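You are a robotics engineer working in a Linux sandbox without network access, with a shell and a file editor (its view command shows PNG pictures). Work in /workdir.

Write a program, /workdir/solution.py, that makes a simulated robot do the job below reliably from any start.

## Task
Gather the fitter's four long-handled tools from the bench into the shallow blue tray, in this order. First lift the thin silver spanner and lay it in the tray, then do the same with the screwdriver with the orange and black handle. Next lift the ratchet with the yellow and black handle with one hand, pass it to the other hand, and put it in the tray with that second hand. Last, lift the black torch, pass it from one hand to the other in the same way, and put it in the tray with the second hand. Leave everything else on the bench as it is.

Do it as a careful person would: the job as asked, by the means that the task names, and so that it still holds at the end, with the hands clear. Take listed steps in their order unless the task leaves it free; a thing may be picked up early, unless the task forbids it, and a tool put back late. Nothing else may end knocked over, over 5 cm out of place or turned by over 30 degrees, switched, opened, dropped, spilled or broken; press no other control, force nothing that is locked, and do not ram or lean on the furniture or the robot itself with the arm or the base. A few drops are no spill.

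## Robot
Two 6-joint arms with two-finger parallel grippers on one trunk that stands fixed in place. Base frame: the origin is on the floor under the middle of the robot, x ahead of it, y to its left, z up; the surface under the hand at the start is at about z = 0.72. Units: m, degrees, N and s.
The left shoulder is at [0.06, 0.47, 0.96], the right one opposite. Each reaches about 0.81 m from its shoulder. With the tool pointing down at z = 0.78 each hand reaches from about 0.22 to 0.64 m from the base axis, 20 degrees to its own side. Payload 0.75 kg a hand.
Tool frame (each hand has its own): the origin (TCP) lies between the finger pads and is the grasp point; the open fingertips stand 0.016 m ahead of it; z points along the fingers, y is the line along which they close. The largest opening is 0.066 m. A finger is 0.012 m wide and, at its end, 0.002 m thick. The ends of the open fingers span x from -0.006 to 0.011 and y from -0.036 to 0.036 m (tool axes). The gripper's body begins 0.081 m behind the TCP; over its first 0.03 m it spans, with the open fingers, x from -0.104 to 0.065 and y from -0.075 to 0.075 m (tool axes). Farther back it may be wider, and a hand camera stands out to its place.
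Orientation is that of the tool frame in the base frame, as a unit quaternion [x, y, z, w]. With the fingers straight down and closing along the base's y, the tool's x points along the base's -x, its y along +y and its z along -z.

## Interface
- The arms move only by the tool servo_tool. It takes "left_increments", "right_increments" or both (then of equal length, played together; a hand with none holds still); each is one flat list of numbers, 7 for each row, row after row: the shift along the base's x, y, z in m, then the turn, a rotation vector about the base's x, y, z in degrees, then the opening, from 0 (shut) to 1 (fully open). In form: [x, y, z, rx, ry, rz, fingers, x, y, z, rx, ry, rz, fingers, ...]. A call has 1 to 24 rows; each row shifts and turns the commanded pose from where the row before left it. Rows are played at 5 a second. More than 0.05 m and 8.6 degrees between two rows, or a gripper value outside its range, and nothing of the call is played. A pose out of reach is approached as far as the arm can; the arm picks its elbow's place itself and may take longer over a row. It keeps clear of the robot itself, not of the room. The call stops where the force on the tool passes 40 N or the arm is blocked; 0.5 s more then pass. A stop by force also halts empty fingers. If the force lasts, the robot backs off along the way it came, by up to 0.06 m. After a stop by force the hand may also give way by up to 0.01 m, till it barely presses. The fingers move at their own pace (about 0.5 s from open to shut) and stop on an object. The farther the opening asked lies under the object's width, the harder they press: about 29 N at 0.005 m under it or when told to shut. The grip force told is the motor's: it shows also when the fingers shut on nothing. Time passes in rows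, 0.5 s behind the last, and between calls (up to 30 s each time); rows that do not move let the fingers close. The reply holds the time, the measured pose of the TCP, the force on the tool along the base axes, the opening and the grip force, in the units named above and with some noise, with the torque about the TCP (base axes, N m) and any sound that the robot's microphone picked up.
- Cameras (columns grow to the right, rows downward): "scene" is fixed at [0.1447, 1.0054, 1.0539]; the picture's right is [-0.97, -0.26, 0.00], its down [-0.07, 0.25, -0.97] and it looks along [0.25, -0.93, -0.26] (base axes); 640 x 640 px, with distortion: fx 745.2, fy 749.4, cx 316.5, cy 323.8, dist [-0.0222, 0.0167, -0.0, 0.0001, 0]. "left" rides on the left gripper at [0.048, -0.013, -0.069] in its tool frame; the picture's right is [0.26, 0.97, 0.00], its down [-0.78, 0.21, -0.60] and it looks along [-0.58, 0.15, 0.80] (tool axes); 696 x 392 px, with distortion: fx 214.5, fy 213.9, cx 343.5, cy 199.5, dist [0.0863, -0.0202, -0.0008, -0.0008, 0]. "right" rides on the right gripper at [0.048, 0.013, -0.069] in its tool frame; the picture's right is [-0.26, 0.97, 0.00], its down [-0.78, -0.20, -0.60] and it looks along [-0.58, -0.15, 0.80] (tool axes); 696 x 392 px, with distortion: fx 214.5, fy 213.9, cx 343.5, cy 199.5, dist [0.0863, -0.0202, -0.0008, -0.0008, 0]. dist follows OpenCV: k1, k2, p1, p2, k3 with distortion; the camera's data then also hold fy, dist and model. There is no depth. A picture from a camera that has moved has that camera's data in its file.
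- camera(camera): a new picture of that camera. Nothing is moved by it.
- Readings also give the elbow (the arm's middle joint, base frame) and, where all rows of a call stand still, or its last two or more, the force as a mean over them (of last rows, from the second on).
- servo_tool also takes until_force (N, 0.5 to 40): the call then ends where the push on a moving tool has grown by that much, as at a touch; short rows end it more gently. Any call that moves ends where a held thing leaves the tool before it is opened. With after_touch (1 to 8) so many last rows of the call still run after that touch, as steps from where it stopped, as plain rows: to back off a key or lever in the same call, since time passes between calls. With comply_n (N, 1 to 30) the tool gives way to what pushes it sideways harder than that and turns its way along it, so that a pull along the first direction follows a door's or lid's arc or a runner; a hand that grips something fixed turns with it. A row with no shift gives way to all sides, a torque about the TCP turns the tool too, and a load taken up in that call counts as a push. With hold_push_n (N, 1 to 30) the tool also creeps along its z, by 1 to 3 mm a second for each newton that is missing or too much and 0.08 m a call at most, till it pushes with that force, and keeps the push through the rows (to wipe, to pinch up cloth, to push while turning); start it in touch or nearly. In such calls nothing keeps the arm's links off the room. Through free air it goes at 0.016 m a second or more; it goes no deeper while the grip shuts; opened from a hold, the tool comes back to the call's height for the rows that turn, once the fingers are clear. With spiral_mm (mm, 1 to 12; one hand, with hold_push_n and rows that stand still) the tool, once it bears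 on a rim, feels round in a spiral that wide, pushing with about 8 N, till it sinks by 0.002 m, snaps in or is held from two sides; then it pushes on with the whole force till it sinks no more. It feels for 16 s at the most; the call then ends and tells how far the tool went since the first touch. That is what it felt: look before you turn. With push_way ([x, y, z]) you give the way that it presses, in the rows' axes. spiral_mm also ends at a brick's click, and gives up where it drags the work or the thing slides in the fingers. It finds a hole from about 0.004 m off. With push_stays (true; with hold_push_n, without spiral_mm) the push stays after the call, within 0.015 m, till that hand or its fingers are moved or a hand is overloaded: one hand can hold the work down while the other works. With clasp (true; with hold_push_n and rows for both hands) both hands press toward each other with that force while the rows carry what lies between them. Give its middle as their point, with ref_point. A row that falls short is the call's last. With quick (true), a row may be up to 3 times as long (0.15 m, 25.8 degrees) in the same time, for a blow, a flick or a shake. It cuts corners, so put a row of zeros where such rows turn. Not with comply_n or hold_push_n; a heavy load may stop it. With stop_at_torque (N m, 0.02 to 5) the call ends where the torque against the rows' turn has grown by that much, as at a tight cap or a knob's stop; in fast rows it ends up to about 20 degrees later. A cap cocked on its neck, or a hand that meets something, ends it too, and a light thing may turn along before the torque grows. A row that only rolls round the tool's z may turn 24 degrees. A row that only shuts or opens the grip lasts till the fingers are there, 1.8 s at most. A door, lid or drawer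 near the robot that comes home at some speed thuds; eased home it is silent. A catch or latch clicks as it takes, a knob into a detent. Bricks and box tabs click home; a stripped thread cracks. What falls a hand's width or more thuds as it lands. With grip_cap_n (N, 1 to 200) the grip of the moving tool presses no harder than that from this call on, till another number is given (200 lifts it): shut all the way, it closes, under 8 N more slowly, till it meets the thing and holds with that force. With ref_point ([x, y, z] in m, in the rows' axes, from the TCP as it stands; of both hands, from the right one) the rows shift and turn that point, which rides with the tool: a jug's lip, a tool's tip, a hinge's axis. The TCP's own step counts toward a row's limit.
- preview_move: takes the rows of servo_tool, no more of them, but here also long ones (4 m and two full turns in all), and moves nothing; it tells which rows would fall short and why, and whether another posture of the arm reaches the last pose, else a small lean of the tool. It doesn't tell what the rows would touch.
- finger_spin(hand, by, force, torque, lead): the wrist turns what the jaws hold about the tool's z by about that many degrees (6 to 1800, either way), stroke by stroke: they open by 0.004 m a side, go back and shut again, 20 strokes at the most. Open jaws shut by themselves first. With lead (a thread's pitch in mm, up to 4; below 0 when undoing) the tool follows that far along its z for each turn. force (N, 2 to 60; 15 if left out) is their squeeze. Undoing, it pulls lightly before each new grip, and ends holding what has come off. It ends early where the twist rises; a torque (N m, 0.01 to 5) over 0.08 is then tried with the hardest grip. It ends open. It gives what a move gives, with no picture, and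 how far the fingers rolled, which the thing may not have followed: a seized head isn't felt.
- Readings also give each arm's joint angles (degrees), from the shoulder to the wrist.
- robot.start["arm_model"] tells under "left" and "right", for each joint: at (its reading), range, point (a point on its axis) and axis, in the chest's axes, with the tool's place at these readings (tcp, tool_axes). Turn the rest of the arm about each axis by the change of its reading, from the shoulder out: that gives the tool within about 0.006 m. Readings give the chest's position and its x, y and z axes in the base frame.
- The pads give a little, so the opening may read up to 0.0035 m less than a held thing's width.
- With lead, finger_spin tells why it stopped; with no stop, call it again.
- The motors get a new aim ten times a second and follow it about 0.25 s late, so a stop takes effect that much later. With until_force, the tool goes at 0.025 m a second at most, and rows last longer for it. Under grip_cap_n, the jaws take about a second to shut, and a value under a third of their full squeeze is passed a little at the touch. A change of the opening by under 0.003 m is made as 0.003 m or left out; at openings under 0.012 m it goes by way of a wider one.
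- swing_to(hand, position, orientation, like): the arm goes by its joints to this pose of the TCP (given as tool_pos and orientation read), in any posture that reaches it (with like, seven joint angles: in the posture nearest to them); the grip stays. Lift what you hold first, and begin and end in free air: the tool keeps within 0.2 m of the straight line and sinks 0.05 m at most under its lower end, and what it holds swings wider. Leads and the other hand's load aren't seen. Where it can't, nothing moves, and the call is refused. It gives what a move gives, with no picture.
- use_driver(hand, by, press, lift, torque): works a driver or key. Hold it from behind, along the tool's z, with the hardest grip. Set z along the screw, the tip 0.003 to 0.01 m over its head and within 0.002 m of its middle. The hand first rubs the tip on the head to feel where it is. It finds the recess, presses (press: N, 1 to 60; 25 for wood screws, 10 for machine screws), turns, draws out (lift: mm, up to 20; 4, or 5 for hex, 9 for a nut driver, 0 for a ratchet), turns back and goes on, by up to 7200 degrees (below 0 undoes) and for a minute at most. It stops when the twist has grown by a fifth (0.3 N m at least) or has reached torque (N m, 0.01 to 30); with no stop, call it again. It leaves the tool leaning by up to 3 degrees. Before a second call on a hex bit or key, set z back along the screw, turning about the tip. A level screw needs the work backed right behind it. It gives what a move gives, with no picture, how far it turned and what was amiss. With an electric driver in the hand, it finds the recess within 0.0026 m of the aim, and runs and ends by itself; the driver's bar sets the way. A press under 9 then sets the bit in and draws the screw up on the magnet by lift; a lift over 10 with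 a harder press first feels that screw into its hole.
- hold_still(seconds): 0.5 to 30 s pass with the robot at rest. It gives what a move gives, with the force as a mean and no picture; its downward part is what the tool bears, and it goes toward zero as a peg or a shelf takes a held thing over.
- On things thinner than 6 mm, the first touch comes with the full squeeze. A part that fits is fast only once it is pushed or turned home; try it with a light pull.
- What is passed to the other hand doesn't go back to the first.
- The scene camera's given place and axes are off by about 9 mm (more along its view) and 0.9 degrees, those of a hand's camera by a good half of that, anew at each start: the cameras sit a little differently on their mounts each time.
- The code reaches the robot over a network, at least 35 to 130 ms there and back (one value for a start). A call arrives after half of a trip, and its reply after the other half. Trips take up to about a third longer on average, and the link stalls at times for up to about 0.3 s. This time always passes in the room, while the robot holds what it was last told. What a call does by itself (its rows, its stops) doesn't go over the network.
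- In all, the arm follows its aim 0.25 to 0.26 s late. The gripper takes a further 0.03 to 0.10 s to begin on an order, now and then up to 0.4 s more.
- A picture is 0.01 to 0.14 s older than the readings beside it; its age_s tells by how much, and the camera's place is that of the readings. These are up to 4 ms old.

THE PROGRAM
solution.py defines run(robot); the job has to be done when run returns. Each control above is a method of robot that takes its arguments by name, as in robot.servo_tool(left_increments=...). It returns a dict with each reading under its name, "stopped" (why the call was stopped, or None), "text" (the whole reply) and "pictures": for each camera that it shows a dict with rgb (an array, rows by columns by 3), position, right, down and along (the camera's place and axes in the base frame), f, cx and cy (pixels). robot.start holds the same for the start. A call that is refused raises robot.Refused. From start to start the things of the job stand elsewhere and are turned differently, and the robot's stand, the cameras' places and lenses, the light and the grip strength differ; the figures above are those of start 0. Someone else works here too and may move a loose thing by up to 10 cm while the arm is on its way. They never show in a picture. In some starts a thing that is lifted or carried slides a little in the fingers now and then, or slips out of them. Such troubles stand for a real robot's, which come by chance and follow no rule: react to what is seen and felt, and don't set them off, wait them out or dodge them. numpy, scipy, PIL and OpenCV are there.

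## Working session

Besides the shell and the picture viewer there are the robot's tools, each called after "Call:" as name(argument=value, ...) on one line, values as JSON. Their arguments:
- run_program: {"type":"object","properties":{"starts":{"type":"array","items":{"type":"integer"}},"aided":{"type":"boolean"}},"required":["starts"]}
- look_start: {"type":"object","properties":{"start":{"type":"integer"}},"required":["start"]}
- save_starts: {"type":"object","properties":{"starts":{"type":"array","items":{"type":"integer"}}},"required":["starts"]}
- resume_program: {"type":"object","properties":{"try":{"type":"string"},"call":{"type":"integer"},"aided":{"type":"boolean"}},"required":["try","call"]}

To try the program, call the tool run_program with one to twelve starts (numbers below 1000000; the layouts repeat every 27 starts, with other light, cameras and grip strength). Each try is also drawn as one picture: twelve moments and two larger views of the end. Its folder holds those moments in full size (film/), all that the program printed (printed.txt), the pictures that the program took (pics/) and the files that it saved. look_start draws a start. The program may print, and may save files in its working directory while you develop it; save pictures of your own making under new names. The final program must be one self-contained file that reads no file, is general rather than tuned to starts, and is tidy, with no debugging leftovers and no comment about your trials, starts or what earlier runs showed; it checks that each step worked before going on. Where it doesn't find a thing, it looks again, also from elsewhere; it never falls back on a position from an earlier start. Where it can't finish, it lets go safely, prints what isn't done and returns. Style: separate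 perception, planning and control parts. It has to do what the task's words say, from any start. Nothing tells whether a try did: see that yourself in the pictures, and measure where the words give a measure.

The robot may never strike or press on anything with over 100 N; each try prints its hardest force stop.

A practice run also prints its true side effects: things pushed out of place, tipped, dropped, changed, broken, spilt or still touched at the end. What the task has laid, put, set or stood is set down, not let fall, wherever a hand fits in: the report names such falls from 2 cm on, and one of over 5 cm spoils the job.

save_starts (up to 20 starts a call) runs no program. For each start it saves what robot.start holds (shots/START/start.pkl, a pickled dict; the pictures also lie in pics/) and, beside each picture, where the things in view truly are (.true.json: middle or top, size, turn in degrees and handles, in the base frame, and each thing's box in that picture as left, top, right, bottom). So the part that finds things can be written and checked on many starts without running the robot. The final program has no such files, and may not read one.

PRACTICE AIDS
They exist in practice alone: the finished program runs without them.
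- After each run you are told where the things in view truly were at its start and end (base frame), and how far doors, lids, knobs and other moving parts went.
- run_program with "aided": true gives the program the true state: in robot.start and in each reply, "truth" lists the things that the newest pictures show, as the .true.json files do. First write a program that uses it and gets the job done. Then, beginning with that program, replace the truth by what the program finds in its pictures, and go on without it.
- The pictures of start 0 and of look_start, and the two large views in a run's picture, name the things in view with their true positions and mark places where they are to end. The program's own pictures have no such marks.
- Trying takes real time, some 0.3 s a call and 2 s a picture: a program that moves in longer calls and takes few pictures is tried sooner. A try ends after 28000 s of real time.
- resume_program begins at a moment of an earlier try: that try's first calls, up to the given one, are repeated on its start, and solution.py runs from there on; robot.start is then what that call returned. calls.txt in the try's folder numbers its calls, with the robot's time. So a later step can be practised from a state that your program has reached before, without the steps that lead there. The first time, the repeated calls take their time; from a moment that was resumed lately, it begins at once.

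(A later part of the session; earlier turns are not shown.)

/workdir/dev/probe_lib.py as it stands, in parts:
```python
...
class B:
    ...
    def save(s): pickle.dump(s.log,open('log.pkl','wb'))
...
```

```bash
cd /workdir && cat src/70_job.py
```

```text
# ======================================================================================
# The job
# ======================================================================================

ATTEMPTS = 8
AGREEING_VIEWS = 5
HOVER = 0.045
PASS_OPENING = 0.056
WIDTH_TOLERANCE = 0.0065
PASS_TOLERANCE = 0.004      # a tool that is still held can't centre itself between the fingers
SEARCH_ORDER = (SCREWDRIVER, RATCHET, TORCH, SPANNER)
RECHECKED = (SCREWDRIVER, RATCHET)      # the later tools could push these over the rim


class GiveUp(Exception):
    """The job can't be finished."""


class Job:
    """The steps of the job, and what is known of the bench."""

    def __init__(self, robot):
        self.arms = Arms(robot)
        self.bench = WORK_ZONE
        self.tray = None
        self.tray_seen = True   # whether the last look for the tray has shown it
        self.posts = NO_BALLS
        self.snags = []
        self.places = {}        # where each lying tool was last seen
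        self.false_leads = {tool: [] for tool in TOOLS}
        self.laid = {}          # the tools set down in the tray, and whether they were seen there
        self.second_hand = {}   # the hand that each tool has been passed to
        self.regripped = set()  # the tools that were put down again for having swung
        self.load = None
        self.laying_hand = None

    # ---- Moving about ---------------------------------------------------------------------

    def other_tools(self, tool, among=TOOLS):
        balls = [other.balls(place) for other, place in self.places.items()
                 if other is not tool and other in among]
        return np.concatenate([NO_BALLS, *balls])

    def supports(self, tool):
        """The tools that one may be lying on: once it is laid, only those laid before it."""
        laid = list(self.laid)
        return self.other_tools(tool, laid[:laid.index(tool)] if tool in laid else TOOLS)

    def surroundings(self, tool=None, *more):
        """All that is known to be in the way, apart from this tool."""
        rim = tray_rim(self.tray) if self.tray else NO_BALLS
        return Surroundings(self.posts, padded(np.r_[rim, self.other_tools(tool)], 0.002), *more,
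                            snags=self.snags)

    def load_of(self, hand):
        return self.load if self.load and self.load.hand == hand else None

    def load_pose(self):
        return self.arms.pose(self.load.hand) @ self.load.in_hand

    def in_the_air(self, hand):
        """The other hand and what it holds, with room to spare."""
        balls = self.arms.bulk(OTHER[hand])
        if self.load_of(OTHER[hand]):
            balls = np.r_[balls, self.load.tool.balls(self.load_pose())]
        return padded(balls, 0.015)

    def travel(self, hand, goal):
        load = self.load_of(hand)
        self.arms.follow({hand: plan_route(
            hand, self.arms.pose(hand), goal, self.surroundings(None, self.in_the_air(hand)),
            self.arms.asked[hand], load)})
        if load and not self.arms.grips_something(hand):
            raise Setback("it slipped out")
        if not self.arms.is_at(hand, goal, 0.035):
            self.snags.append(goal)
            raise Setback("the arm fell short")

    def close_in(self, hand, goal, allowance):
        if self.arms.close_in(hand, goal) > allowance:
            self.snags.append(goal)
            raise Setback("something was in the way")

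    def park(self, hand):
        self.arms.asked[hand] = FULL_OPENING
        if not self.arms.is_at(hand, parking(hand), 0.03):
            self.travel(hand, parking(hand))

    def rise(self, hand):
        self.arms.follow({hand: [raised(hand, self.arms.pose(hand), self.load_of(hand))]}, 0.025)

    def withdraw(self, hand, distance):
        """Draws opened fingers straight back from what was between them."""
        self.arms.follow({hand: [backed_off(self.arms.pose(hand), distance)]}, 0.015)

    # ---- Looking round --------------------------------------------------------------------

    def survey(self, places):
        """Views of the bench from high up, with both hands."""
        views = []
        for x, y, yaw in places:
            goals = {hand: free_pose(x, y, SURVEY_HEIGHT, hand, yaw * DEG) for hand in HANDS}
            self.arms.follow({hand: plan_route(hand, self.arms.pose(hand), goals[hand],
                                               self.surroundings(), FULL_OPENING)
                              for hand in HANDS})
            views += [self.arms.look(hand) for hand in HANDS]
        return views

    def tray_views(self, hand, postures):
        self.park(OTHER[hand])
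        self.arms.asked[hand] = 0.0
        views = []
        for stance in plan_tray_views(self.arms.models[hand], self.tray,
                                      Surroundings(padded(self.posts, 0.025)), postures):
            self.travel(hand, stance.pose)
            views.append(self.arms.look(hand))
        self.park(hand)
        return views

    def get_bearings(self):
        """Calibrates the arms and finds the tray, the tools and what stands in the way."""
        views = [self.arms.view_of(hand, self.arms.reading) for hand in HANDS]
        views += self.survey(SURVEY_PLACES)
        for hand in HANDS:
            locate_fingertips([view for view in views if view.model.hand == hand])
        self.tray = search_tray(views)
        if not self.tray:
            views += self.survey(SECOND_SURVEY_PLACES)
            self.tray = search_tray(views)
        if not self.tray:
            raise GiveUp("the tray wasn't found")
        self.tray, _ = calibrate(self.arms.models, views, self.tray)
        self.posts = find_posts(views, find_bench(views), NO_BALLS)
        unsure = HANDS
        for postures in (TRAY_POSTURES, SPARE_TRAY_POSTURES):
            for hand in unsure:
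                views += self.tray_views(hand, postures)
            self.tray, agreeing = calibrate(self.arms.models, views, self.tray)
            unsure = [hand for hand in HANDS if agreeing[hand] < AGREEING_VIEWS]
            if not unsure:
                break
        self.bench = find_bench(views)
        self.locate_tools(views, CONVINCING)
        self.posts = find_posts(views, self.bench, self.other_tools(None))

    def blanked(self, view, tool=None, margin=0.004):
        """The view without the tray's shadow and the known tools, apart from this one."""
        balls = [padded(other.balls(place), margin) for other, place in self.places.items()
                 if other is not tool and not (other.flat and other in self.laid)]
        return view.without(np.concatenate([tray_shadow(self.tray), *balls]))

    def locate_tools(self, views, share):
        self.places = {tool: place for tool, place in self.places.items() if tool in self.laid}
        for tool in SEARCH_ORDER:
            if tool not in self.places:
                sighting = search_tool(tool, [self.blanked(view, margin=0.01) for view in views],
                                       self.bench, false_leads=self.false_leads[tool])
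                if sighting.reaches(share, tool):
                    self.places[tool] = sighting.pose

    def hunt(self, tool):
        """Looks the whole bench over when the place of a tool or of the tray isn't known."""
        views = []
        for places, share in ((SURVEY_PLACES, CONVINCING), (SECOND_SURVEY_PLACES, PRESENT)):
            views += self.survey(places)
            self.bench = find_bench(views)
            self.track_tray(views)
            self.locate_tools(views, share)
            if tool in self.places and self.tray_seen:
                return
        raise GiveUp(f"the {tool.name if self.tray_seen else 'tray'} wasn't found")

    def track_tray(self, views):
        """Brings the tray's pose up to date, if the views settle it; its contents go along."""
        tray = fit_tray(views, self.tray)
        if not tray and (rough := search_tray(views)):
            turn = np.pi * (rough.R[:, 0] @ self.tray.R[:, 0] < 0)
            tray = fit_tray(views, rough @ Pose(R=rot_z(turn)))
        if tray:
            for tool in self.laid.keys() & self.places.keys():
                self.places[tool] = tray @ self.tray.inv() @ self.places[tool]
            self.tray = tray
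        self.tray_seen = tray is not None or shows_tray(views, self.tray)
        return tray is not None

    def confirm_tray(self):
        if not self.tray_seen:
            raise Setback("the tray isn't where it was")

    def watch_tray(self, hand):
        """A free hand looks where the tray is now, keeping clear of the other one."""
        other_hand = self.in_the_air(hand)
        nearest = max(SIDE[hand] * self.arms.pose(OTHER[hand]).p[1] + 0.15, -0.1)
        around = self.surroundings(None, padded(other_hand, 0.03))
        blocking = padded(other_hand, -0.01)
        self.arms.asked[hand] = 0.0
        views = []
        for stance in by_cost(plan_tray_views(self.arms.models[hand], self.tray, around,
                                              LOOKOUT_POSTURES, blocking, nearest)):
            self.travel(hand, stance.pose)
            views.append(self.arms.look(hand).without(blocking))
            if self.track_tray(views):
                break
        self.confirm_tray()

    def spot(self, tool, view):
        """A lying tool's sighting in a close view, near where it was last seen, or None."""
        view, expected = self.blanked(view, tool), self.places[tool]
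        level = search_tool(tool, [view], zone_around(expected.p, 0.18, self.bench), expected)
        sighting = fit_resting(tool, view, level, self.tray, self.supports(tool))
        if level.reaches(CONVINCING, tool) or sighting.reaches(CONVINCING, tool):
            return sighting
        return None

    def track_contents(self, view):
        """Brings the places of the round tools in the tray up to date; they may have rolled."""
        for tool in self.laid:
            if tool in self.places and not tool.flat and (sighting := self.spot(tool, view)):
                self.places[tool] = sighting.pose

    def inspect(self, hand, tool, yaw, enough):
        """Looks at a lying tool from close by, until a view shows enough of it.

        The hand begins at this yaw, and turns to look again where it doesn't find the tool.
        """
        self.arms.asked[hand] = FULL_OPENING
        found = False
        for _ in range(3):
            expected = self.places[tool]
            self.travel(hand, plan_close_view(hand, expected, yaw, self.surroundings()))
            view = self.arms.look(hand)
            at_tray = tray_distance(self.tray.local(expected.p)) < 0.04
            if at_tray:
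                self.track_tray([view])
            sighting = self.spot(tool, view)
            if not sighting:
                yaw += np.copysign(55 * DEG, np.sin(untwisted_yaw(hand, expected.p) - yaw))
                continue
            found, self.places[tool], yaw = True, sighting.pose, lined_up(yaw, sighting.pose)
            if at_tray and tool not in self.laid:
                self.track_contents(view)
            if np.linalg.norm(sighting.pose.p - expected.p) < 0.02 and sighting.seen > enough:
                break
        if not found:
            self.false_leads[tool].append(self.places.pop(tool))
            raise Setback("it isn't where it was expected")

    # ---- Lifting --------------------------------------------------------------------------

    def plan_laying(self, hand, tool, grips):
        later = []
        for other in TOOLS:
            if other in self.places and other not in self.laid and other is not tool:
                first, last = plan_hands(other, self.places[other], self.tray, None)[0]
                x = other.balance if first == last else other.pass_grips[1]
                later.append((other, last, x))
        laid = {other: place for other, place in self.places.items() if other in self.laid}
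        return plan_laying(hand, tool, grips, later, self.tray, laid, self.surroundings(tool))

    def plan_grasp(self, tool, hand, laying_hand):
        x = tool.balance if hand == laying_hand else tool.pass_grips[0]
        grasps = plan_grasps(hand, tool, self.places[tool], x, self.surroundings(tool))
        now = self.arms.pose(hand)
        grasps = [charged(grasp, 0.2 * now.gap(grasp.pose)[1]) for grasp in grasps]
        if hand != laying_hand:
            return cheapest(charged(grasp, 10 * (not leaves_room(hand, tool, grasp.grip)))
                            for grasp in grasps)
        grip = self.plan_laying(hand, tool, [(grasp.grip, grasp.cost) for grasp in grasps]).grip
        return next(grasp for grasp in grasps if grasp.grip is grip)

    def confirm(self, hand, tool):
        if not still_there(tool, self.blanked(self.arms.look(hand), tool), self.places[tool]):
            raise Setback("it has been moved")

    def doubt(self, tool):
        """Notes that a tool couldn't be had at its place; the second time, the place is dropped."""
        place = self.places[tool]
        if is_near_any(place.p, self.false_leads[tool]):
            del self.places[tool]
        self.false_leads[tool].append(place)

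    def shut_on(self, hand, tool, x, extra=0.0):
        """Shuts the fingers and checks that what stops them is as wide as the tool."""
        wider = self.arms.set_opening(hand, 0.0) - 2 * tool.half_width(x)
        if not -WIDTH_TOLERANCE < wider < WIDTH_TOLERANCE + extra:
            raise Setback("the fingers didn't get hold of it")

    def take(self, hand, tool):
        grasp = self.plan_grasp(tool, hand, self.laying_hand)
        self.arms.asked[hand] = grasp.opening
        self.travel(hand, backed_off(grasp.pose, 0.055))
        self.arms.settle(hand, backed_off(grasp.pose, 0.055), 0.004)
        self.confirm(hand, tool)
        self.close_in(hand, grasp.pose.shifted(UP * 0.003 * tool.flat), 0.006)
        if tool.flat:
            self.arms.touch_down(hand, grasp.pose)
        self.confirm(hand, tool)
        in_hand = self.arms.pose(hand).inv() @ self.places[tool]
        self.shut_on(hand, tool, grip_place(in_hand))
        self.load = Load(hand, tool, centred(in_hand))
        del self.places[tool]

    def lift(self, tool):
        pairs = plan_hands(tool, self.places[tool], self.tray, self.second_hand.get(tool))[:2]
        grasps = {pair: self.plan_grasp(tool, *pair) for pair in pairs}
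        hand, self.laying_hand = min(
            pairs, key=lambda pair: posture_cost(pair[0], grasps[pair].pose) > HOPELESS)
        self.park(OTHER[hand])
        self.inspect(hand, tool, grasps[hand, self.laying_hand].pose.yaw, enough=0.8)
        try:
            self.take(hand, tool)
        except Setback:
            self.doubt(tool)
            raise
        self.rise(hand)

    # ---- Passing --------------------------------------------------------------------------

    def offer(self, grip):
        """Holds the tool out so that the other hand can take it with this grip."""
        giver, around = self.load.hand, self.surroundings()
        pose, cost = plan_pass(self.load, grip, self.tray, around, self.arms.pose(giver))
        if cost > HOPELESS:
            raise Setback("it hangs too awkwardly to be passed")
        giving = facing(giver, pose, self.load.in_hand)
        if not self.arms.is_at(giver, giving, 0.02):
            self.travel(giver, giving)
            self.arms.settle(giver, giving, 0.006)

    def examine_offer(self):
        """The taking hand looks how the tool really sits in the giving one."""
        giver, tool = self.load.hand, self.load.tool
        taker, pose = OTHER[giver], unrolled(self.load_pose())
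        around = self.surroundings(None, self.in_the_air(taker))
        for overview in plan_overviews(taker, pose, around)[:9:4]:
            self.travel(taker, overview)
            view = self.blanked(self.arms.look(taker)).without(padded(self.arms.bulk(giver), 0.004))
            if sighting := fit_offered(tool, view, pose, grip_place(self.load.in_hand)):
                seen = sighting.pose @ pose.inv() @ self.load_pose()
                self.load.in_hand = self.arms.pose(giver).inv() @ seen
                return
        raise Setback("it can't be made out in the hand")

    def hand_over(self):
        giver, tool = self.load.hand, self.load.tool
        taker = OTHER[giver]
        self.park(taker)
        wished = self.plan_laying(taker, tool, grips_at(tool.pass_grips[1])).grip
        self.offer(wished)
        self.examine_offer()
        self.offer(wished)
        pose = unrolled(self.load_pose())
        grip = plan_taking(taker, tool, pose, wished, self.arms.bulk(giver))
        if not grip:
            raise Setback("there is no room on it for the second hand")
        taking = facing(taker, pose, grip)
        self.arms.asked[taker] = PASS_OPENING
        self.travel(taker, backed_off(taking, PASS_APPROACH))
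        self.arms.settle(taker, backed_off(taking, 0.045), 0.003)
        if not self.arms.grips_something(giver):
            raise Setback("it slipped out")
        self.close_in(taker, taking, 0.006)
        in_hand = self.arms.pose(taker).inv() @ taking @ grip
        self.shut_on(taker, tool, grip_place(in_hand), PASS_TOLERANCE)
        self.load = Load(taker, tool, centred(in_hand))
        self.second_hand[tool] = taker
        self.arms.set_opening(giver, PASS_OPENING)
        self.withdraw(giver, PASS_APPROACH)
        self.park(giver)

    # ---- Setting down ---------------------------------------------------------------------

    def carry_over(self, stance):
        self.travel(self.load.hand, raised(self.load.hand, stance.pose, self.load))

    def confirm_grip(self):
        """A tool that hangs down from the fingers would push the tray away with its low end."""
        load = self.load
        if load.tool.flat or load.tool in self.regripped:
            return
        view = self.arms.look(load.hand)
        swing = find_swing(load.tool, view, self.load_pose(), grip_place(load.in_hand))
        end_on = swing is None and load.tool is SCREWDRIVER     # the others may just be too dark
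        if swing or end_on:
            load.in_hand = swung(load.in_hand, swing or 0.0)
            self.regripped.add(load.tool)
            raise Setback("it has swung in the fingers")

    def hover(self, stance):
        hand, above = self.load.hand, stance.pose.shifted(UP * HOVER)
        self.arms.follow({hand: [above]}, 0.025)
        self.arms.settle(hand, above, 0.003)

    def lower(self, stance):
        """Lowers the held tool to its place and lets go of it."""
        hand, tool = self.load.hand, self.load.tool
        self.close_in(hand, stance.pose.shifted(-UP * 0.001), TRAY_RIM)
        if not self.arms.grips_something(hand):
            raise Setback("it slipped out")
        self.load, self.places[tool] = None, stance.place
        self.arms.set_opening(hand, self.arms.opening(hand) + RELEASE_PLAY)
        self.withdraw(hand, 0.05)

    def lay_in_tray(self):
        hand, tool = self.load.hand, self.load.tool
        for _ in range(4):
            tray, stance = self.tray, self.plan_laying(hand, tool, [(self.load.in_hand, 0.0)])
            self.carry_over(stance)
            self.confirm_grip()
            self.hover(stance)
            self.watch_tray(OTHER[hand])
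            shift, turn = tray.gap(self.tray)
            if shift < 0.012 and turn < 4 * DEG:
                break
        else:
            raise Setback("the tray doesn't stay put")
        moved = self.tray @ tray.inv()
        stance = replace(stance, pose=moved @ stance.pose, place=moved @ stance.place)
        self.arms.settle(hand, stance.pose.shifted(UP * HOVER), 0.003)
        self.lower(stance)
        self.laid[tool] = False
        self.rise(hand)

    def check_laid(self, tool):
        """Makes sure that a tool that has been set down lies in the tray."""
        self.laid[tool] = False
        hand = min(HANDS, key=lambda hand: reach(hand, self.tray.p))
        self.park(OTHER[hand])
        place = self.places[tool]
        self.inspect(hand, tool, lined_up(untwisted_yaw(hand, place.p), place), enough=0.55)
        self.confirm_tray()
        if not lies_in(self.tray, tool, self.places[tool]):
            del self.laid[tool]
            raise Setback("it doesn't lie wholly in the tray")
        self.laid[tool] = True

    def put_back(self):
        """Lays the held tool on a free part of the bench."""
        hand = self.load.hand
        self.park(OTHER[hand])
        self.rise(hand)
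        stance = plan_rest(self.load, self.arms.pose(hand).p, self.tray, self.surroundings())
        self.carry_over(stance)
        self.hover(stance)
        self.lower(stance)

    # ---- The whole ------------------------------------------------------------------------

    def recover(self):
        """Ends with both hands empty and clear of the bench."""
        if self.load and not self.arms.grips_something(self.load.hand):
            pose = self.load_pose()
            self.places[self.load.tool] = self.load.tool.lying(*pose.p[:2], pose.yaw)
            self.load = None
        for hand in HANDS:
            if not self.load_of(hand):
                if self.arms.asked[hand] == 0:
                    self.arms.set_opening(hand, self.arms.opening(hand) + 0.014)
                if self.arms.pose(hand).p[2] < PASS_HEIGHT + 0.02:
                    self.withdraw(hand, 0.06)
                self.rise(hand)
        if self.load:
            self.put_back()

    def fetch(self, tool):
        """Sees to it that a tool lies in the tray, starting over after each setback."""
        for attempt in range(ATTEMPTS):
            try:
                if attempt:
                    self.recover()
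                if tool not in self.places or not self.tray_seen:
                    self.hunt(tool)
                if tool not in self.laid:
                    self.lift(tool)
                    if self.load.hand != self.laying_hand:
                        self.hand_over()
                    self.lay_in_tray()
                self.check_laid(tool)
                return
            except Setback as setback:
                print(f"The {tool.name}: {setback}.")
        raise GiveUp(f"the {tool.name} couldn't be put in the tray")

    def clear_away(self):
        for _ in range(3):
            try:
                self.recover()
                for hand in HANDS:
                    self.park(hand)
                return
            except Setback as setback:
                print(f"Clearing the hands: {setback}.")

    def run(self):
        try:
            self.get_bearings()
            for tool in TOOLS + RECHECKED:
                self.fetch(tool)
        except Exception as reason:     # whatever ends the job, the hands must still let go
            print(f"Stopped: {reason}.")
        self.clear_away()
        missing = ", ".join(tool.name for tool in TOOLS
                            if not (self.tray_seen and self.laid.get(tool)))
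        print(f"Not seen in the tray: {missing}." if missing else "All four lie in the tray.")


def run(robot):
    Job(robot).run()
```

```bash
cd /workdir && ls runs/039_start207 runs/039_start207/film | head -50; cat runs/039_start207/printed.txt; ls runs/039_start207/pics | wc -l; grep -n "def still_there" -A32 src/40_tools.py
```

```text
runs/039_start207:
calls.txt
film
film.png
pics
printed.txt
solution.py

runs/039_start207/film:
00_0s.png
01_26s.png
02_51s.png
03_76s.png
04_117s.png
05_149s.png
06_198s.png
07_253s.png
08_317s.png
09_393s.png
10_489s.png
11_600s.png
The torch: stopped in row 7 (left hand): the held thing left the tool.
The torch: it has swung in the fingers.
The torch: it has been moved.
The torch: it has been moved.
The torch: it has been moved.
The torch: it has been moved.
The torch: it has been moved.
All four lie in the tray.
246
222:def still_there(tool, view, pose):
223-    """Whether a close view shows the tool where it was, as far as the fingers let it be seen."""
224-    sighting = refine(tool, [view], pose, (0.001, 0.0015, 0.7 * DEG))
225-    return sighting.agreement > FAINT * tool.full_agreement or sighting.seen < 0.1
226-
227-
228-def pivoted(pose, x, turn):
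229-    """A tool's pose after a turn, given in its own frame, about its point x."""
230-    return pose @ Pose([x, 0, 0], turn) @ Pose([-x, 0, 0])
231-
232-
233-def fit_offered(tool, view, pose, x):
234-    """The sighting, from above, of a tool held level at x; it may have slid or swung there."""
235-    best = max((refine(tool, [view], pivoted(pose, x, rot_z(swing)), (0.008, 0.008, 5 * DEG))
236-                for swing in np.arange(-60, 61, 15) * DEG), key=lambda sighting: sighting.score)
237-    return best if best.reaches(PRESENT, tool) else None
238-
239-
240-def find_swing(tool, view, pose, x):
241-    """How far the long end of a tool held at x has swung down, as its own hand sees it.
242-
243-    Gives 0 unless a swing is plain, and None if the tool isn't made out at all.
244-    """
245-    swings = np.arange(-15, 76, 15) * np.copysign(DEG, -x)
246-    sightings = [refine(tool, [view], pivoted(pose, x, rot_y(swing)), (0.006, 0.001, 1.5 * DEG))
247-                 for swing in swings]
248-    agreements = np.array([one.agreement * ramp(one.seen, 0, 0.08) for one in sightings])
249-    as_held = agreements[np.abs(swings) < 20 * DEG].max()
250-    if agreements.max() > as_held + 0.16:
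251-        return swings[agreements.argmax()]
252-    return 0.0 if as_held > 0.65 * tool.full_agreement else None
253-
254-
```

```bash
cd /workdir && cat src/40_tools.py
```

```text
# ---- The tools ------------------------------------------------------------------------------

NO_EVIDENCE = 0.2
FAINT, PRESENT, CONVINCING = 0.48, 0.6, 0.72    # as shares of a tool's full agreement
END_WEIGHT = 5


@dataclass
class Sighting:
    """A tool's pose, how well what is in view agrees with it, and how much of it is in view."""
    pose: Pose
    agreement: float
    seen: float

    @property
    def score(self):
        return (self.agreement - NO_EVIDENCE) * self.seen

    def reaches(self, share, tool):
        """Whether the agreement reaches this share, or more where little is in view."""
        return self.agreement > share * tool.full_agreement + 2.5 * max(0.4 - self.seen, 0)


def unlike(view, first, second):
    """How much the picture's colour differs between pairs of pixels (0 to 1)."""
    steps = [sample(channel, first) - sample(channel, second) for channel in view.log_colour()]
    return np.tanh(3 * np.abs(steps).max(0))


def lopsided(view, first, second):
    """How much the ground differs on a thing's two sides, as at the edge of a larger thing."""
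    in_view = sample(view.look("warm"), first) + sample(view.look("warm"), second) >= 0
    return np.where(in_view, unlike(view, first, second), 0.4)


def contrast(view, kind, inside, outside):
    """How much more like the tool's surface the picture is at inner than at outer pixels."""
    if kind == "steel":
        plain = 1 - sample(view.look("warm"), inside) - sample(view.look("blue"), inside) / 2
        return unlike(view, inside, outside) * plain
    inner, outer = sample(view.look(kind), inside), sample(view.look(kind), outside)
    if kind == "dark":
        blue = sample(view.look("blue"), outside) - sample(view.look("blue"), inside)
        inner = inner + 0.4 * blue * ramp(inner, 0.1, 0.3)
    return np.tanh(2.5 * (inner - outer))


def silhouette(tool, x, eye, centres, axes):
    """For many poses: the tool's two sides at each x as seen from the eye, and their normals.

    Also gives the surface's nearest and farthest line.
    """
    along, to_eye = axes[:, None, :, 0], (eye - centres)[:, None]
    across = axes[:, None, :, 1] if tool.flat else unit(np.cross(to_eye, along))
    front = np.cross(along, across)
    front = front * np.sign((to_eye * front).sum(-1, keepdims=True))
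    spine = centres[:, None] + x[:, None] * along
    width = tool.half_width(x)[:, None]
    taper = (tool.half_width(x + 0.0005) - tool.half_width(x - 0.0005))[:, None] / 0.001
    facing = (width + taper * ((eye - spine) * along).sum(-1, keepdims=True)) / (
        to_eye * front).sum(-1, keepdims=True) * (not tool.flat)
    facing = np.clip(facing, -0.95, 0.95)
    radial = facing * front + np.multiply.outer([1, -1], np.sqrt(1 - facing**2) * across)
    depth = front * tool.half_height(x)[:, None]
    return (spine + width * radial, unit(radial - taper * along),
            np.array([spine + depth, spine - depth * (not tool.flat)]))


def evidence(tool, view, centres, axes, span):
    """For many poses: the mean evidence in view, and the share of the tool that is in view.

    The tool's outline is tested with pairs of pixels, span to either side of it.
    """
    x = tool.spine(0.005)[:, 0] * (1 - 0.001 / tool.half_length)
    sides, normals, faces = silhouette(tool, x, view.camera.p, centres, axes)
    sides, beside, faces = view.pixels(np.array([sides, sides + 0.001 * normals, faces]))
    outward = unit(beside - sides)
    half = np.linalg.norm(sides[0] - sides[1], axis=-1, keepdims=True) / 2
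    inside, outside = sides - outward * np.minimum(span, half), sides + outward * span
    aside = sides + 9 * (beside - sides)
    values = []
    for start, end, kind in tool.bands:
        own = (x >= start) & (x < end)
        edges = contrast(view, kind, inside[:, :, own], outside[:, :, own])
        surface = sample(view.look(kind), faces[0][:, own])
        if kind == "steel":
            edges *= 1 - 0.6 * lopsided(view, *aside[:, :, own])
        plain = kind in ("steel", "dark")
        values += [*edges, *([np.minimum(surface - 0.3, 0.35)] if plain else [surface] * 3)]
    for last, kind in ((np.s_[:4], tool.bands[0][2]), (np.s_[:-5:-1], tool.bands[-1][2])):
        rim = np.concatenate(faces[:, :, last], 1)
        onward = unit(rim[:, :1] - rim[:, 3:4])
        tip = np.take_along_axis(rim, (rim * onward).sum(-1, keepdims=True).argmax(1)[:, None], 1)
        values += [contrast(view, kind, tip - span * onward, tip + span * onward)] * END_WEIGHT
    values = np.concatenate(values, 1)
    seen = np.isfinite(values).mean(1)
    return np.nan_to_num(values).mean(1) / np.maximum(seen, 1e-6), seen


def refine(tool, views, pose, doubts):
    """The best match near a pose.

    doubts: how far it may be off along its axis, across it, and in yaw.
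    """
    freedoms = np.array([[*pose.R[:, 0], 0, 0, 0], [*unit(np.cross(UP, pose.R[:, 0])), 0, 0, 0],
                         [0, 0, 0, *UP]]) * np.c_[list(doubts)]
    random = np.random.default_rng(0)

    def poses(amounts):
        steps = amounts @ freedoms
        return pose.p + steps[:, :3], Rotation.from_rotvec(steps[:, 3:]).as_matrix() @ pose.R

    def judge(amounts, span):
        results = np.array([evidence(tool, view, *poses(amounts), span) for view in views])
        seen = results[:, 1].sum(0)
        return (results[:, 0] * results[:, 1]).sum(0) / np.maximum(seen, 1e-6), seen / len(views)

    nearness = 0.1 / min(np.linalg.norm(view.camera.p - pose.p) for view in views)
    mean, spread = np.zeros(len(freedoms)), np.eye(len(freedoms))
    for span in (14, 10, 7, 5, 4, 3, 2.5):
        amounts = random.multivariate_normal(mean, spread, 50 * len(freedoms))
        agreement, seen = judge(amounts, max(span * nearness, 2.0))
        scores = agreement * ramp(seen, 0, 0.4) + 0.05 * seen - 0.003 * (amounts**2).sum(1)
        best = amounts[np.argsort(scores)[-5 * len(freedoms):]]
        mean, spread = best.mean(0), 1.3 * np.cov(best.T) + 0.1 * spread
    agreement, seen = judge(mean[None], max(4 * nearness, 2.5))
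    return Sighting(Pose(*(part[0] for part in poses(mean[None]))), agreement[0], seen[0])


def resting(tool, pose, balance, tray, balls):
    """How a tool at this place comes to rest on the bench, in the tray or across other things."""
    level = tool.lying(*pose.p[:2], pose.yaw)
    x = tool.spine()[:, 0]
    points = level.apply(tool.spine())
    balls = np.r_[balls, tray_rim(tray)]
    room = ((balls[:, 3] + tool.half_height(x)[:, None]).clip(0.012) - 0.005)**2 - (
        (points[:, None, :2] - balls[:, :2])**2).sum(-1)
    lift = np.where(room > 0, balls[:, 2] + np.sqrt(room.clip(0)) - points[:, 2:], 0).max(1)
    lift = np.maximum(lift, TRAY_FLOOR * (tray_distance(tray.local(points)) < 0))
    slopes = np.linspace(-0.4, 0.4, 81)
    heights = (lift - np.outer(slopes, x)).max(1)
    best = np.argmin(heights + slopes * balance)
    return Pose(level.p + UP * heights[best], level.R @ rot_y(-slopes[best]))


def fit_resting(tool, view, level, tray, balls):
    """A level sighting corrected for what the tool lies on; on a ridge it may tip either way."""
    def tipped(balance):
        sighting = level
        for _ in range(2):
            place = resting(tool, sighting.pose, balance, tray, balls)
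            sighting = refine(tool, [view], place, (0.004, 0.002, 1.5 * DEG))
        return sighting

    return max((tipped(tool.balance + shift) for shift in (-0.018, 0.018)),
               key=lambda sighting: sighting.score)


def margins(tool):
    """Groups of points round the tool, a finger's width away: its two sides and its two ends."""
    spine = tool.spine(0.02)
    aside = np.outer(tool.half_width(spine[:, 0]) + 0.016, [0, 1, 0])
    end = lattice(tool.half_length + np.array([0.017, 0.026]), [-0.005, 0.005], [0]).reshape(-1, 3)
    return [spine + aside, spine - aside, end, -end]


def candidates(tool, views, zone, count):
    """The most promising lying poses within a zone of the bench."""
    cell = 0.004
    grid = level_grid(zone, cell, BENCH + tool.height)
    maps = {kind: np.nan_to_num(mosaic(views, kind, grid), nan=0.25) + np.float32(0.05)
            for kind in {"busy", *(band[2] for band in tool.bands)}}
    parts = [(maps[kind], np.c_[np.arange(start + 0.006, end - 0.003, 0.009)] * [1, 0])
             for start, end, kind in tool.bands]
    parts += [(1 - 0.6 * maps["busy"], points) for points in margins(tool)]
    score, yaw = sweep(parts, cell, np.arange(0, 360, 5) * DEG)
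    peaks = np.argwhere(score == ndimage.maximum_filter(score, 11))
    peaks = peaks[np.argsort(-score[tuple(peaks.T)])[:count]]
    return [tool.lying(*grid[i, j, :2], yaw[i, j]) for i, j in peaks]


def clearest(tool, views, pose, count):
    """The views that show most of a tool at this pose."""
    def worth(view):
        seen = np.isfinite(sample(view.look("warm"), view.pixels(pose.apply(tool.spine()))))
        return seen.mean()**2 / np.linalg.norm(view.camera.p - pose.p)

    return sorted(views, key=worth)[-count:]


def is_near_any(point, places):
    return any(np.linalg.norm(point - place.p) < 0.05 for place in places)


def search_tool(tool, views, zone, expected=None, false_leads=()):
    """The best sighting of a lying tool whose middle is within a zone of the bench.

    Places near the expected one are preferred, and so are any others to the false leads.
    """
    def surprise(point):
        if expected:
            return min(np.linalg.norm(point - expected.p), 0.15)
        return (max(min(reach(hand, point) for hand in HANDS) - 0.66, 0)
                + 0.12 * is_near_any(point, false_leads))

    def examined(guess):
        near = clearest(tool, views, guess, 2)
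        sighting = refine(tool, near, guess, (0.006, 0.006, 4 * DEG))
        if not in_zone(sighting.pose.p, zone):
            return -np.inf, replace(sighting, agreement=0.0)
        busy = mosaic(near, "busy", sighting.pose.apply(np.concatenate(margins(tool))))
        clutter = np.nan_to_num(busy, nan=0.3).mean()
        return sighting.score - clutter / 2 - surprise(sighting.pose.p), sighting

    guesses = candidates(tool, views, zone, 4 if expected else 10)
    results = [examined(guess) for guess in guesses + [expected] if guess]
    results += [examined(tool.lying(*sighting.pose.p[:2], sighting.pose.yaw + np.pi))
                for _, sighting in results]
    return max(results, key=lambda result: result[0])[1]


def still_there(tool, view, pose):
    """Whether a close view shows the tool where it was, as far as the fingers let it be seen."""
    sighting = refine(tool, [view], pose, (0.001, 0.0015, 0.7 * DEG))
    return sighting.agreement > FAINT * tool.full_agreement or sighting.seen < 0.1


def pivoted(pose, x, turn):
    """A tool's pose after a turn, given in its own frame, about its point x."""
    return pose @ Pose([x, 0, 0], turn) @ Pose([-x, 0, 0])


def fit_offered(tool, view, pose, x):
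    """The sighting, from above, of a tool held level at x; it may have slid or swung there."""
    best = max((refine(tool, [view], pivoted(pose, x, rot_z(swing)), (0.008, 0.008, 5 * DEG))
                for swing in np.arange(-60, 61, 15) * DEG), key=lambda sighting: sighting.score)
    return best if best.reaches(PRESENT, tool) else None


def find_swing(tool, view, pose, x):
    """How far the long end of a tool held at x has swung down, as its own hand sees it.

    Gives 0 unless a swing is plain, and None if the tool isn't made out at all.
    """
    swings = np.arange(-15, 76, 15) * np.copysign(DEG, -x)
    sightings = [refine(tool, [view], pivoted(pose, x, rot_y(swing)), (0.006, 0.001, 1.5 * DEG))
                 for swing in swings]
    agreements = np.array([one.agreement * ramp(one.seen, 0, 0.08) for one in sightings])
    as_held = agreements[np.abs(swings) < 20 * DEG].max()
    if agreements.max() > as_held + 0.16:
        return swings[agreements.argmax()]
    return 0.0 if as_held > 0.65 * tool.full_agreement else None


def lies_in(tray, tool, pose):
    return tray_distance(tray.local(tool.ends(pose))).max() < 0.005
```

View /workdir/runs/039_start207/film.png

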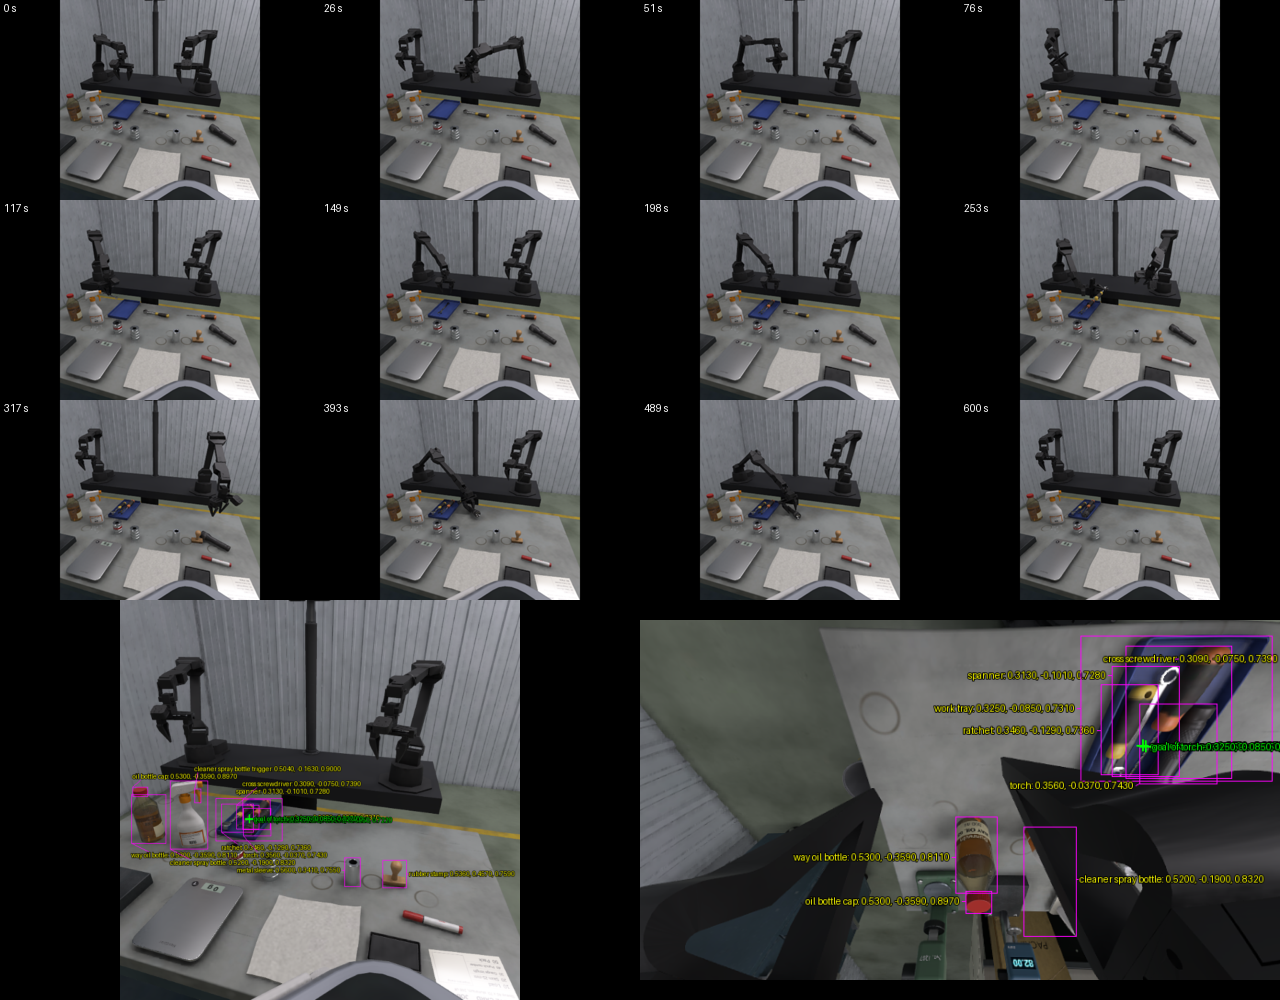

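```bash
cd /workdir && ls runs/039_start207/pics | grep png | tail -75 | tr '\n' ' '; tail -150 runs/039_start207/calls.txt | cut -c1-110 | grep -n camera
```

```text
191_left.png 193_left.png 196_left.png 203_right.png 218_right.png 231_right.png 233_right.png 237_right.png 242_right.png 246_right.png 250_right.png 255_left.png 256_right.png 258_left.png 259_right.png 261_left.png 262_right.png 264_left.png 265_right.png 267_left.png 268_right.png 271_left.png 272_right.png 275_right.png 277_right.png 280_right.png 285_left.png 286_right.png 289_left.png 290_right.png 292_left.png 293_right.png 295_left.png 296_right.png 298_left.png 299_right.png 301_left.png 302_right.png 305_right.png 308_right.png 312_right.png 317_left.png 318_right.png 320_left.png 321_right.png 323_left.png 324_right.png 326_left.png 327_right.png 329_left.png 330_right.png 332_left.png 333_right.png 337_right.png 340_right.png 343_right.png 348_left.png 349_right.png 351_left.png 352_right.png 354_left.png 355_right.png 357_left.png 358_right.png 360_left.png 361_right.png 364_left.png 365_right.png 368_right.png 371_right.png 374_right.png 381_left.png 391_right.png 393_right.png 395_right.png 3:208 417.1 s camera
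7:212 420.8 s camera
12:217 428.7 s camera
13:218 428.8 s camera
15:220 430.9 s camera
16:221 431.0 s camera
18:223 433.0 s camera
19:224 433.1 s camera
21:226 434.8 s camera
22:227 434.9 s camera
24:229 436.9 s camera
25:230 437.0 s camera
27:232 439.7 s camera
28:233 439.9 s camera
31:236 448.5 s camera
33:238 451.1 s camera
36:241 454.1 s camera
41:246 462.1 s camera
42:247 462.2 s camera
44:249 464.3 s camera
45:250 464.5 s camera
47:252 466.4 s camera
48:253 466.5 s camera
50:255 468.3 s camera
51:256 468.4 s camera
53:258 470.3 s camera
54:259 470.4 s camera
56:261 473.3 s camera
57:262 473.4 s camera
60:265 482.4 s camera
63:268 486.4 s camera
66:271 489.5 s camera
71:276 497.5 s camera
72:277 497.6 s camera
74:279 499.8 s camera
75:280 499.9 s camera
77:282 501.8 s camera
78:283 501.9 s camera
80:285 503.6 s camera
81:286 503.8 s camera
83:288 505.7 s camera
84:289 505.8 s camera
86:291 508.6 s camera
87:292 508.7 s camera
90:295 518.1 s camera
93:298 522.0 s camera
96:301 524.9 s camera
101:306 532.9 s camera
102:307 533.0 s camera
104:309 535.1 s camera
105:310 535.2 s camera
107:312 537.0 s camera
108:313 537.1 s camera
110:315 538.8 s camera
111:316 538.9 s camera
113:318 541.0 s camera
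114:319 541.1 s camera
116:321 543.8 s camera
117:322 544.0 s camera
120:325 552.8 s camera
123:328 556.6 s camera
126:331 559.4 s camera
133:338 572.4 s camera
142:347 587.0 s camera
144:349 589.5 s camera
146:351 591.9 s camera
```

```bash
cd /workdir && python3 - <<'P'
from PIL import Image, ImageDraw
names=['242_right','246_right','250_right','275_right','277_right','280_right','305_right','308_right','312_right','368_right','371_right','374_right']
W,H=696,392
im=Image.new('RGB',(3*W*2//3,4*H*2//3))
for i,n in enumerate(names):
    a=Image.open(f'runs/039_start207/pics/{n}.png').convert('RGB').resize((W*2//3,H*2//3))
    ImageDraw.Draw(a).text((5,5),n,fill='yellow')
    im.paste(a,((i%3)*W*2//3,(i//3)*(H*2//3)))
im.save('/tmp/m207.png')
P
```

```text
(no output)
```

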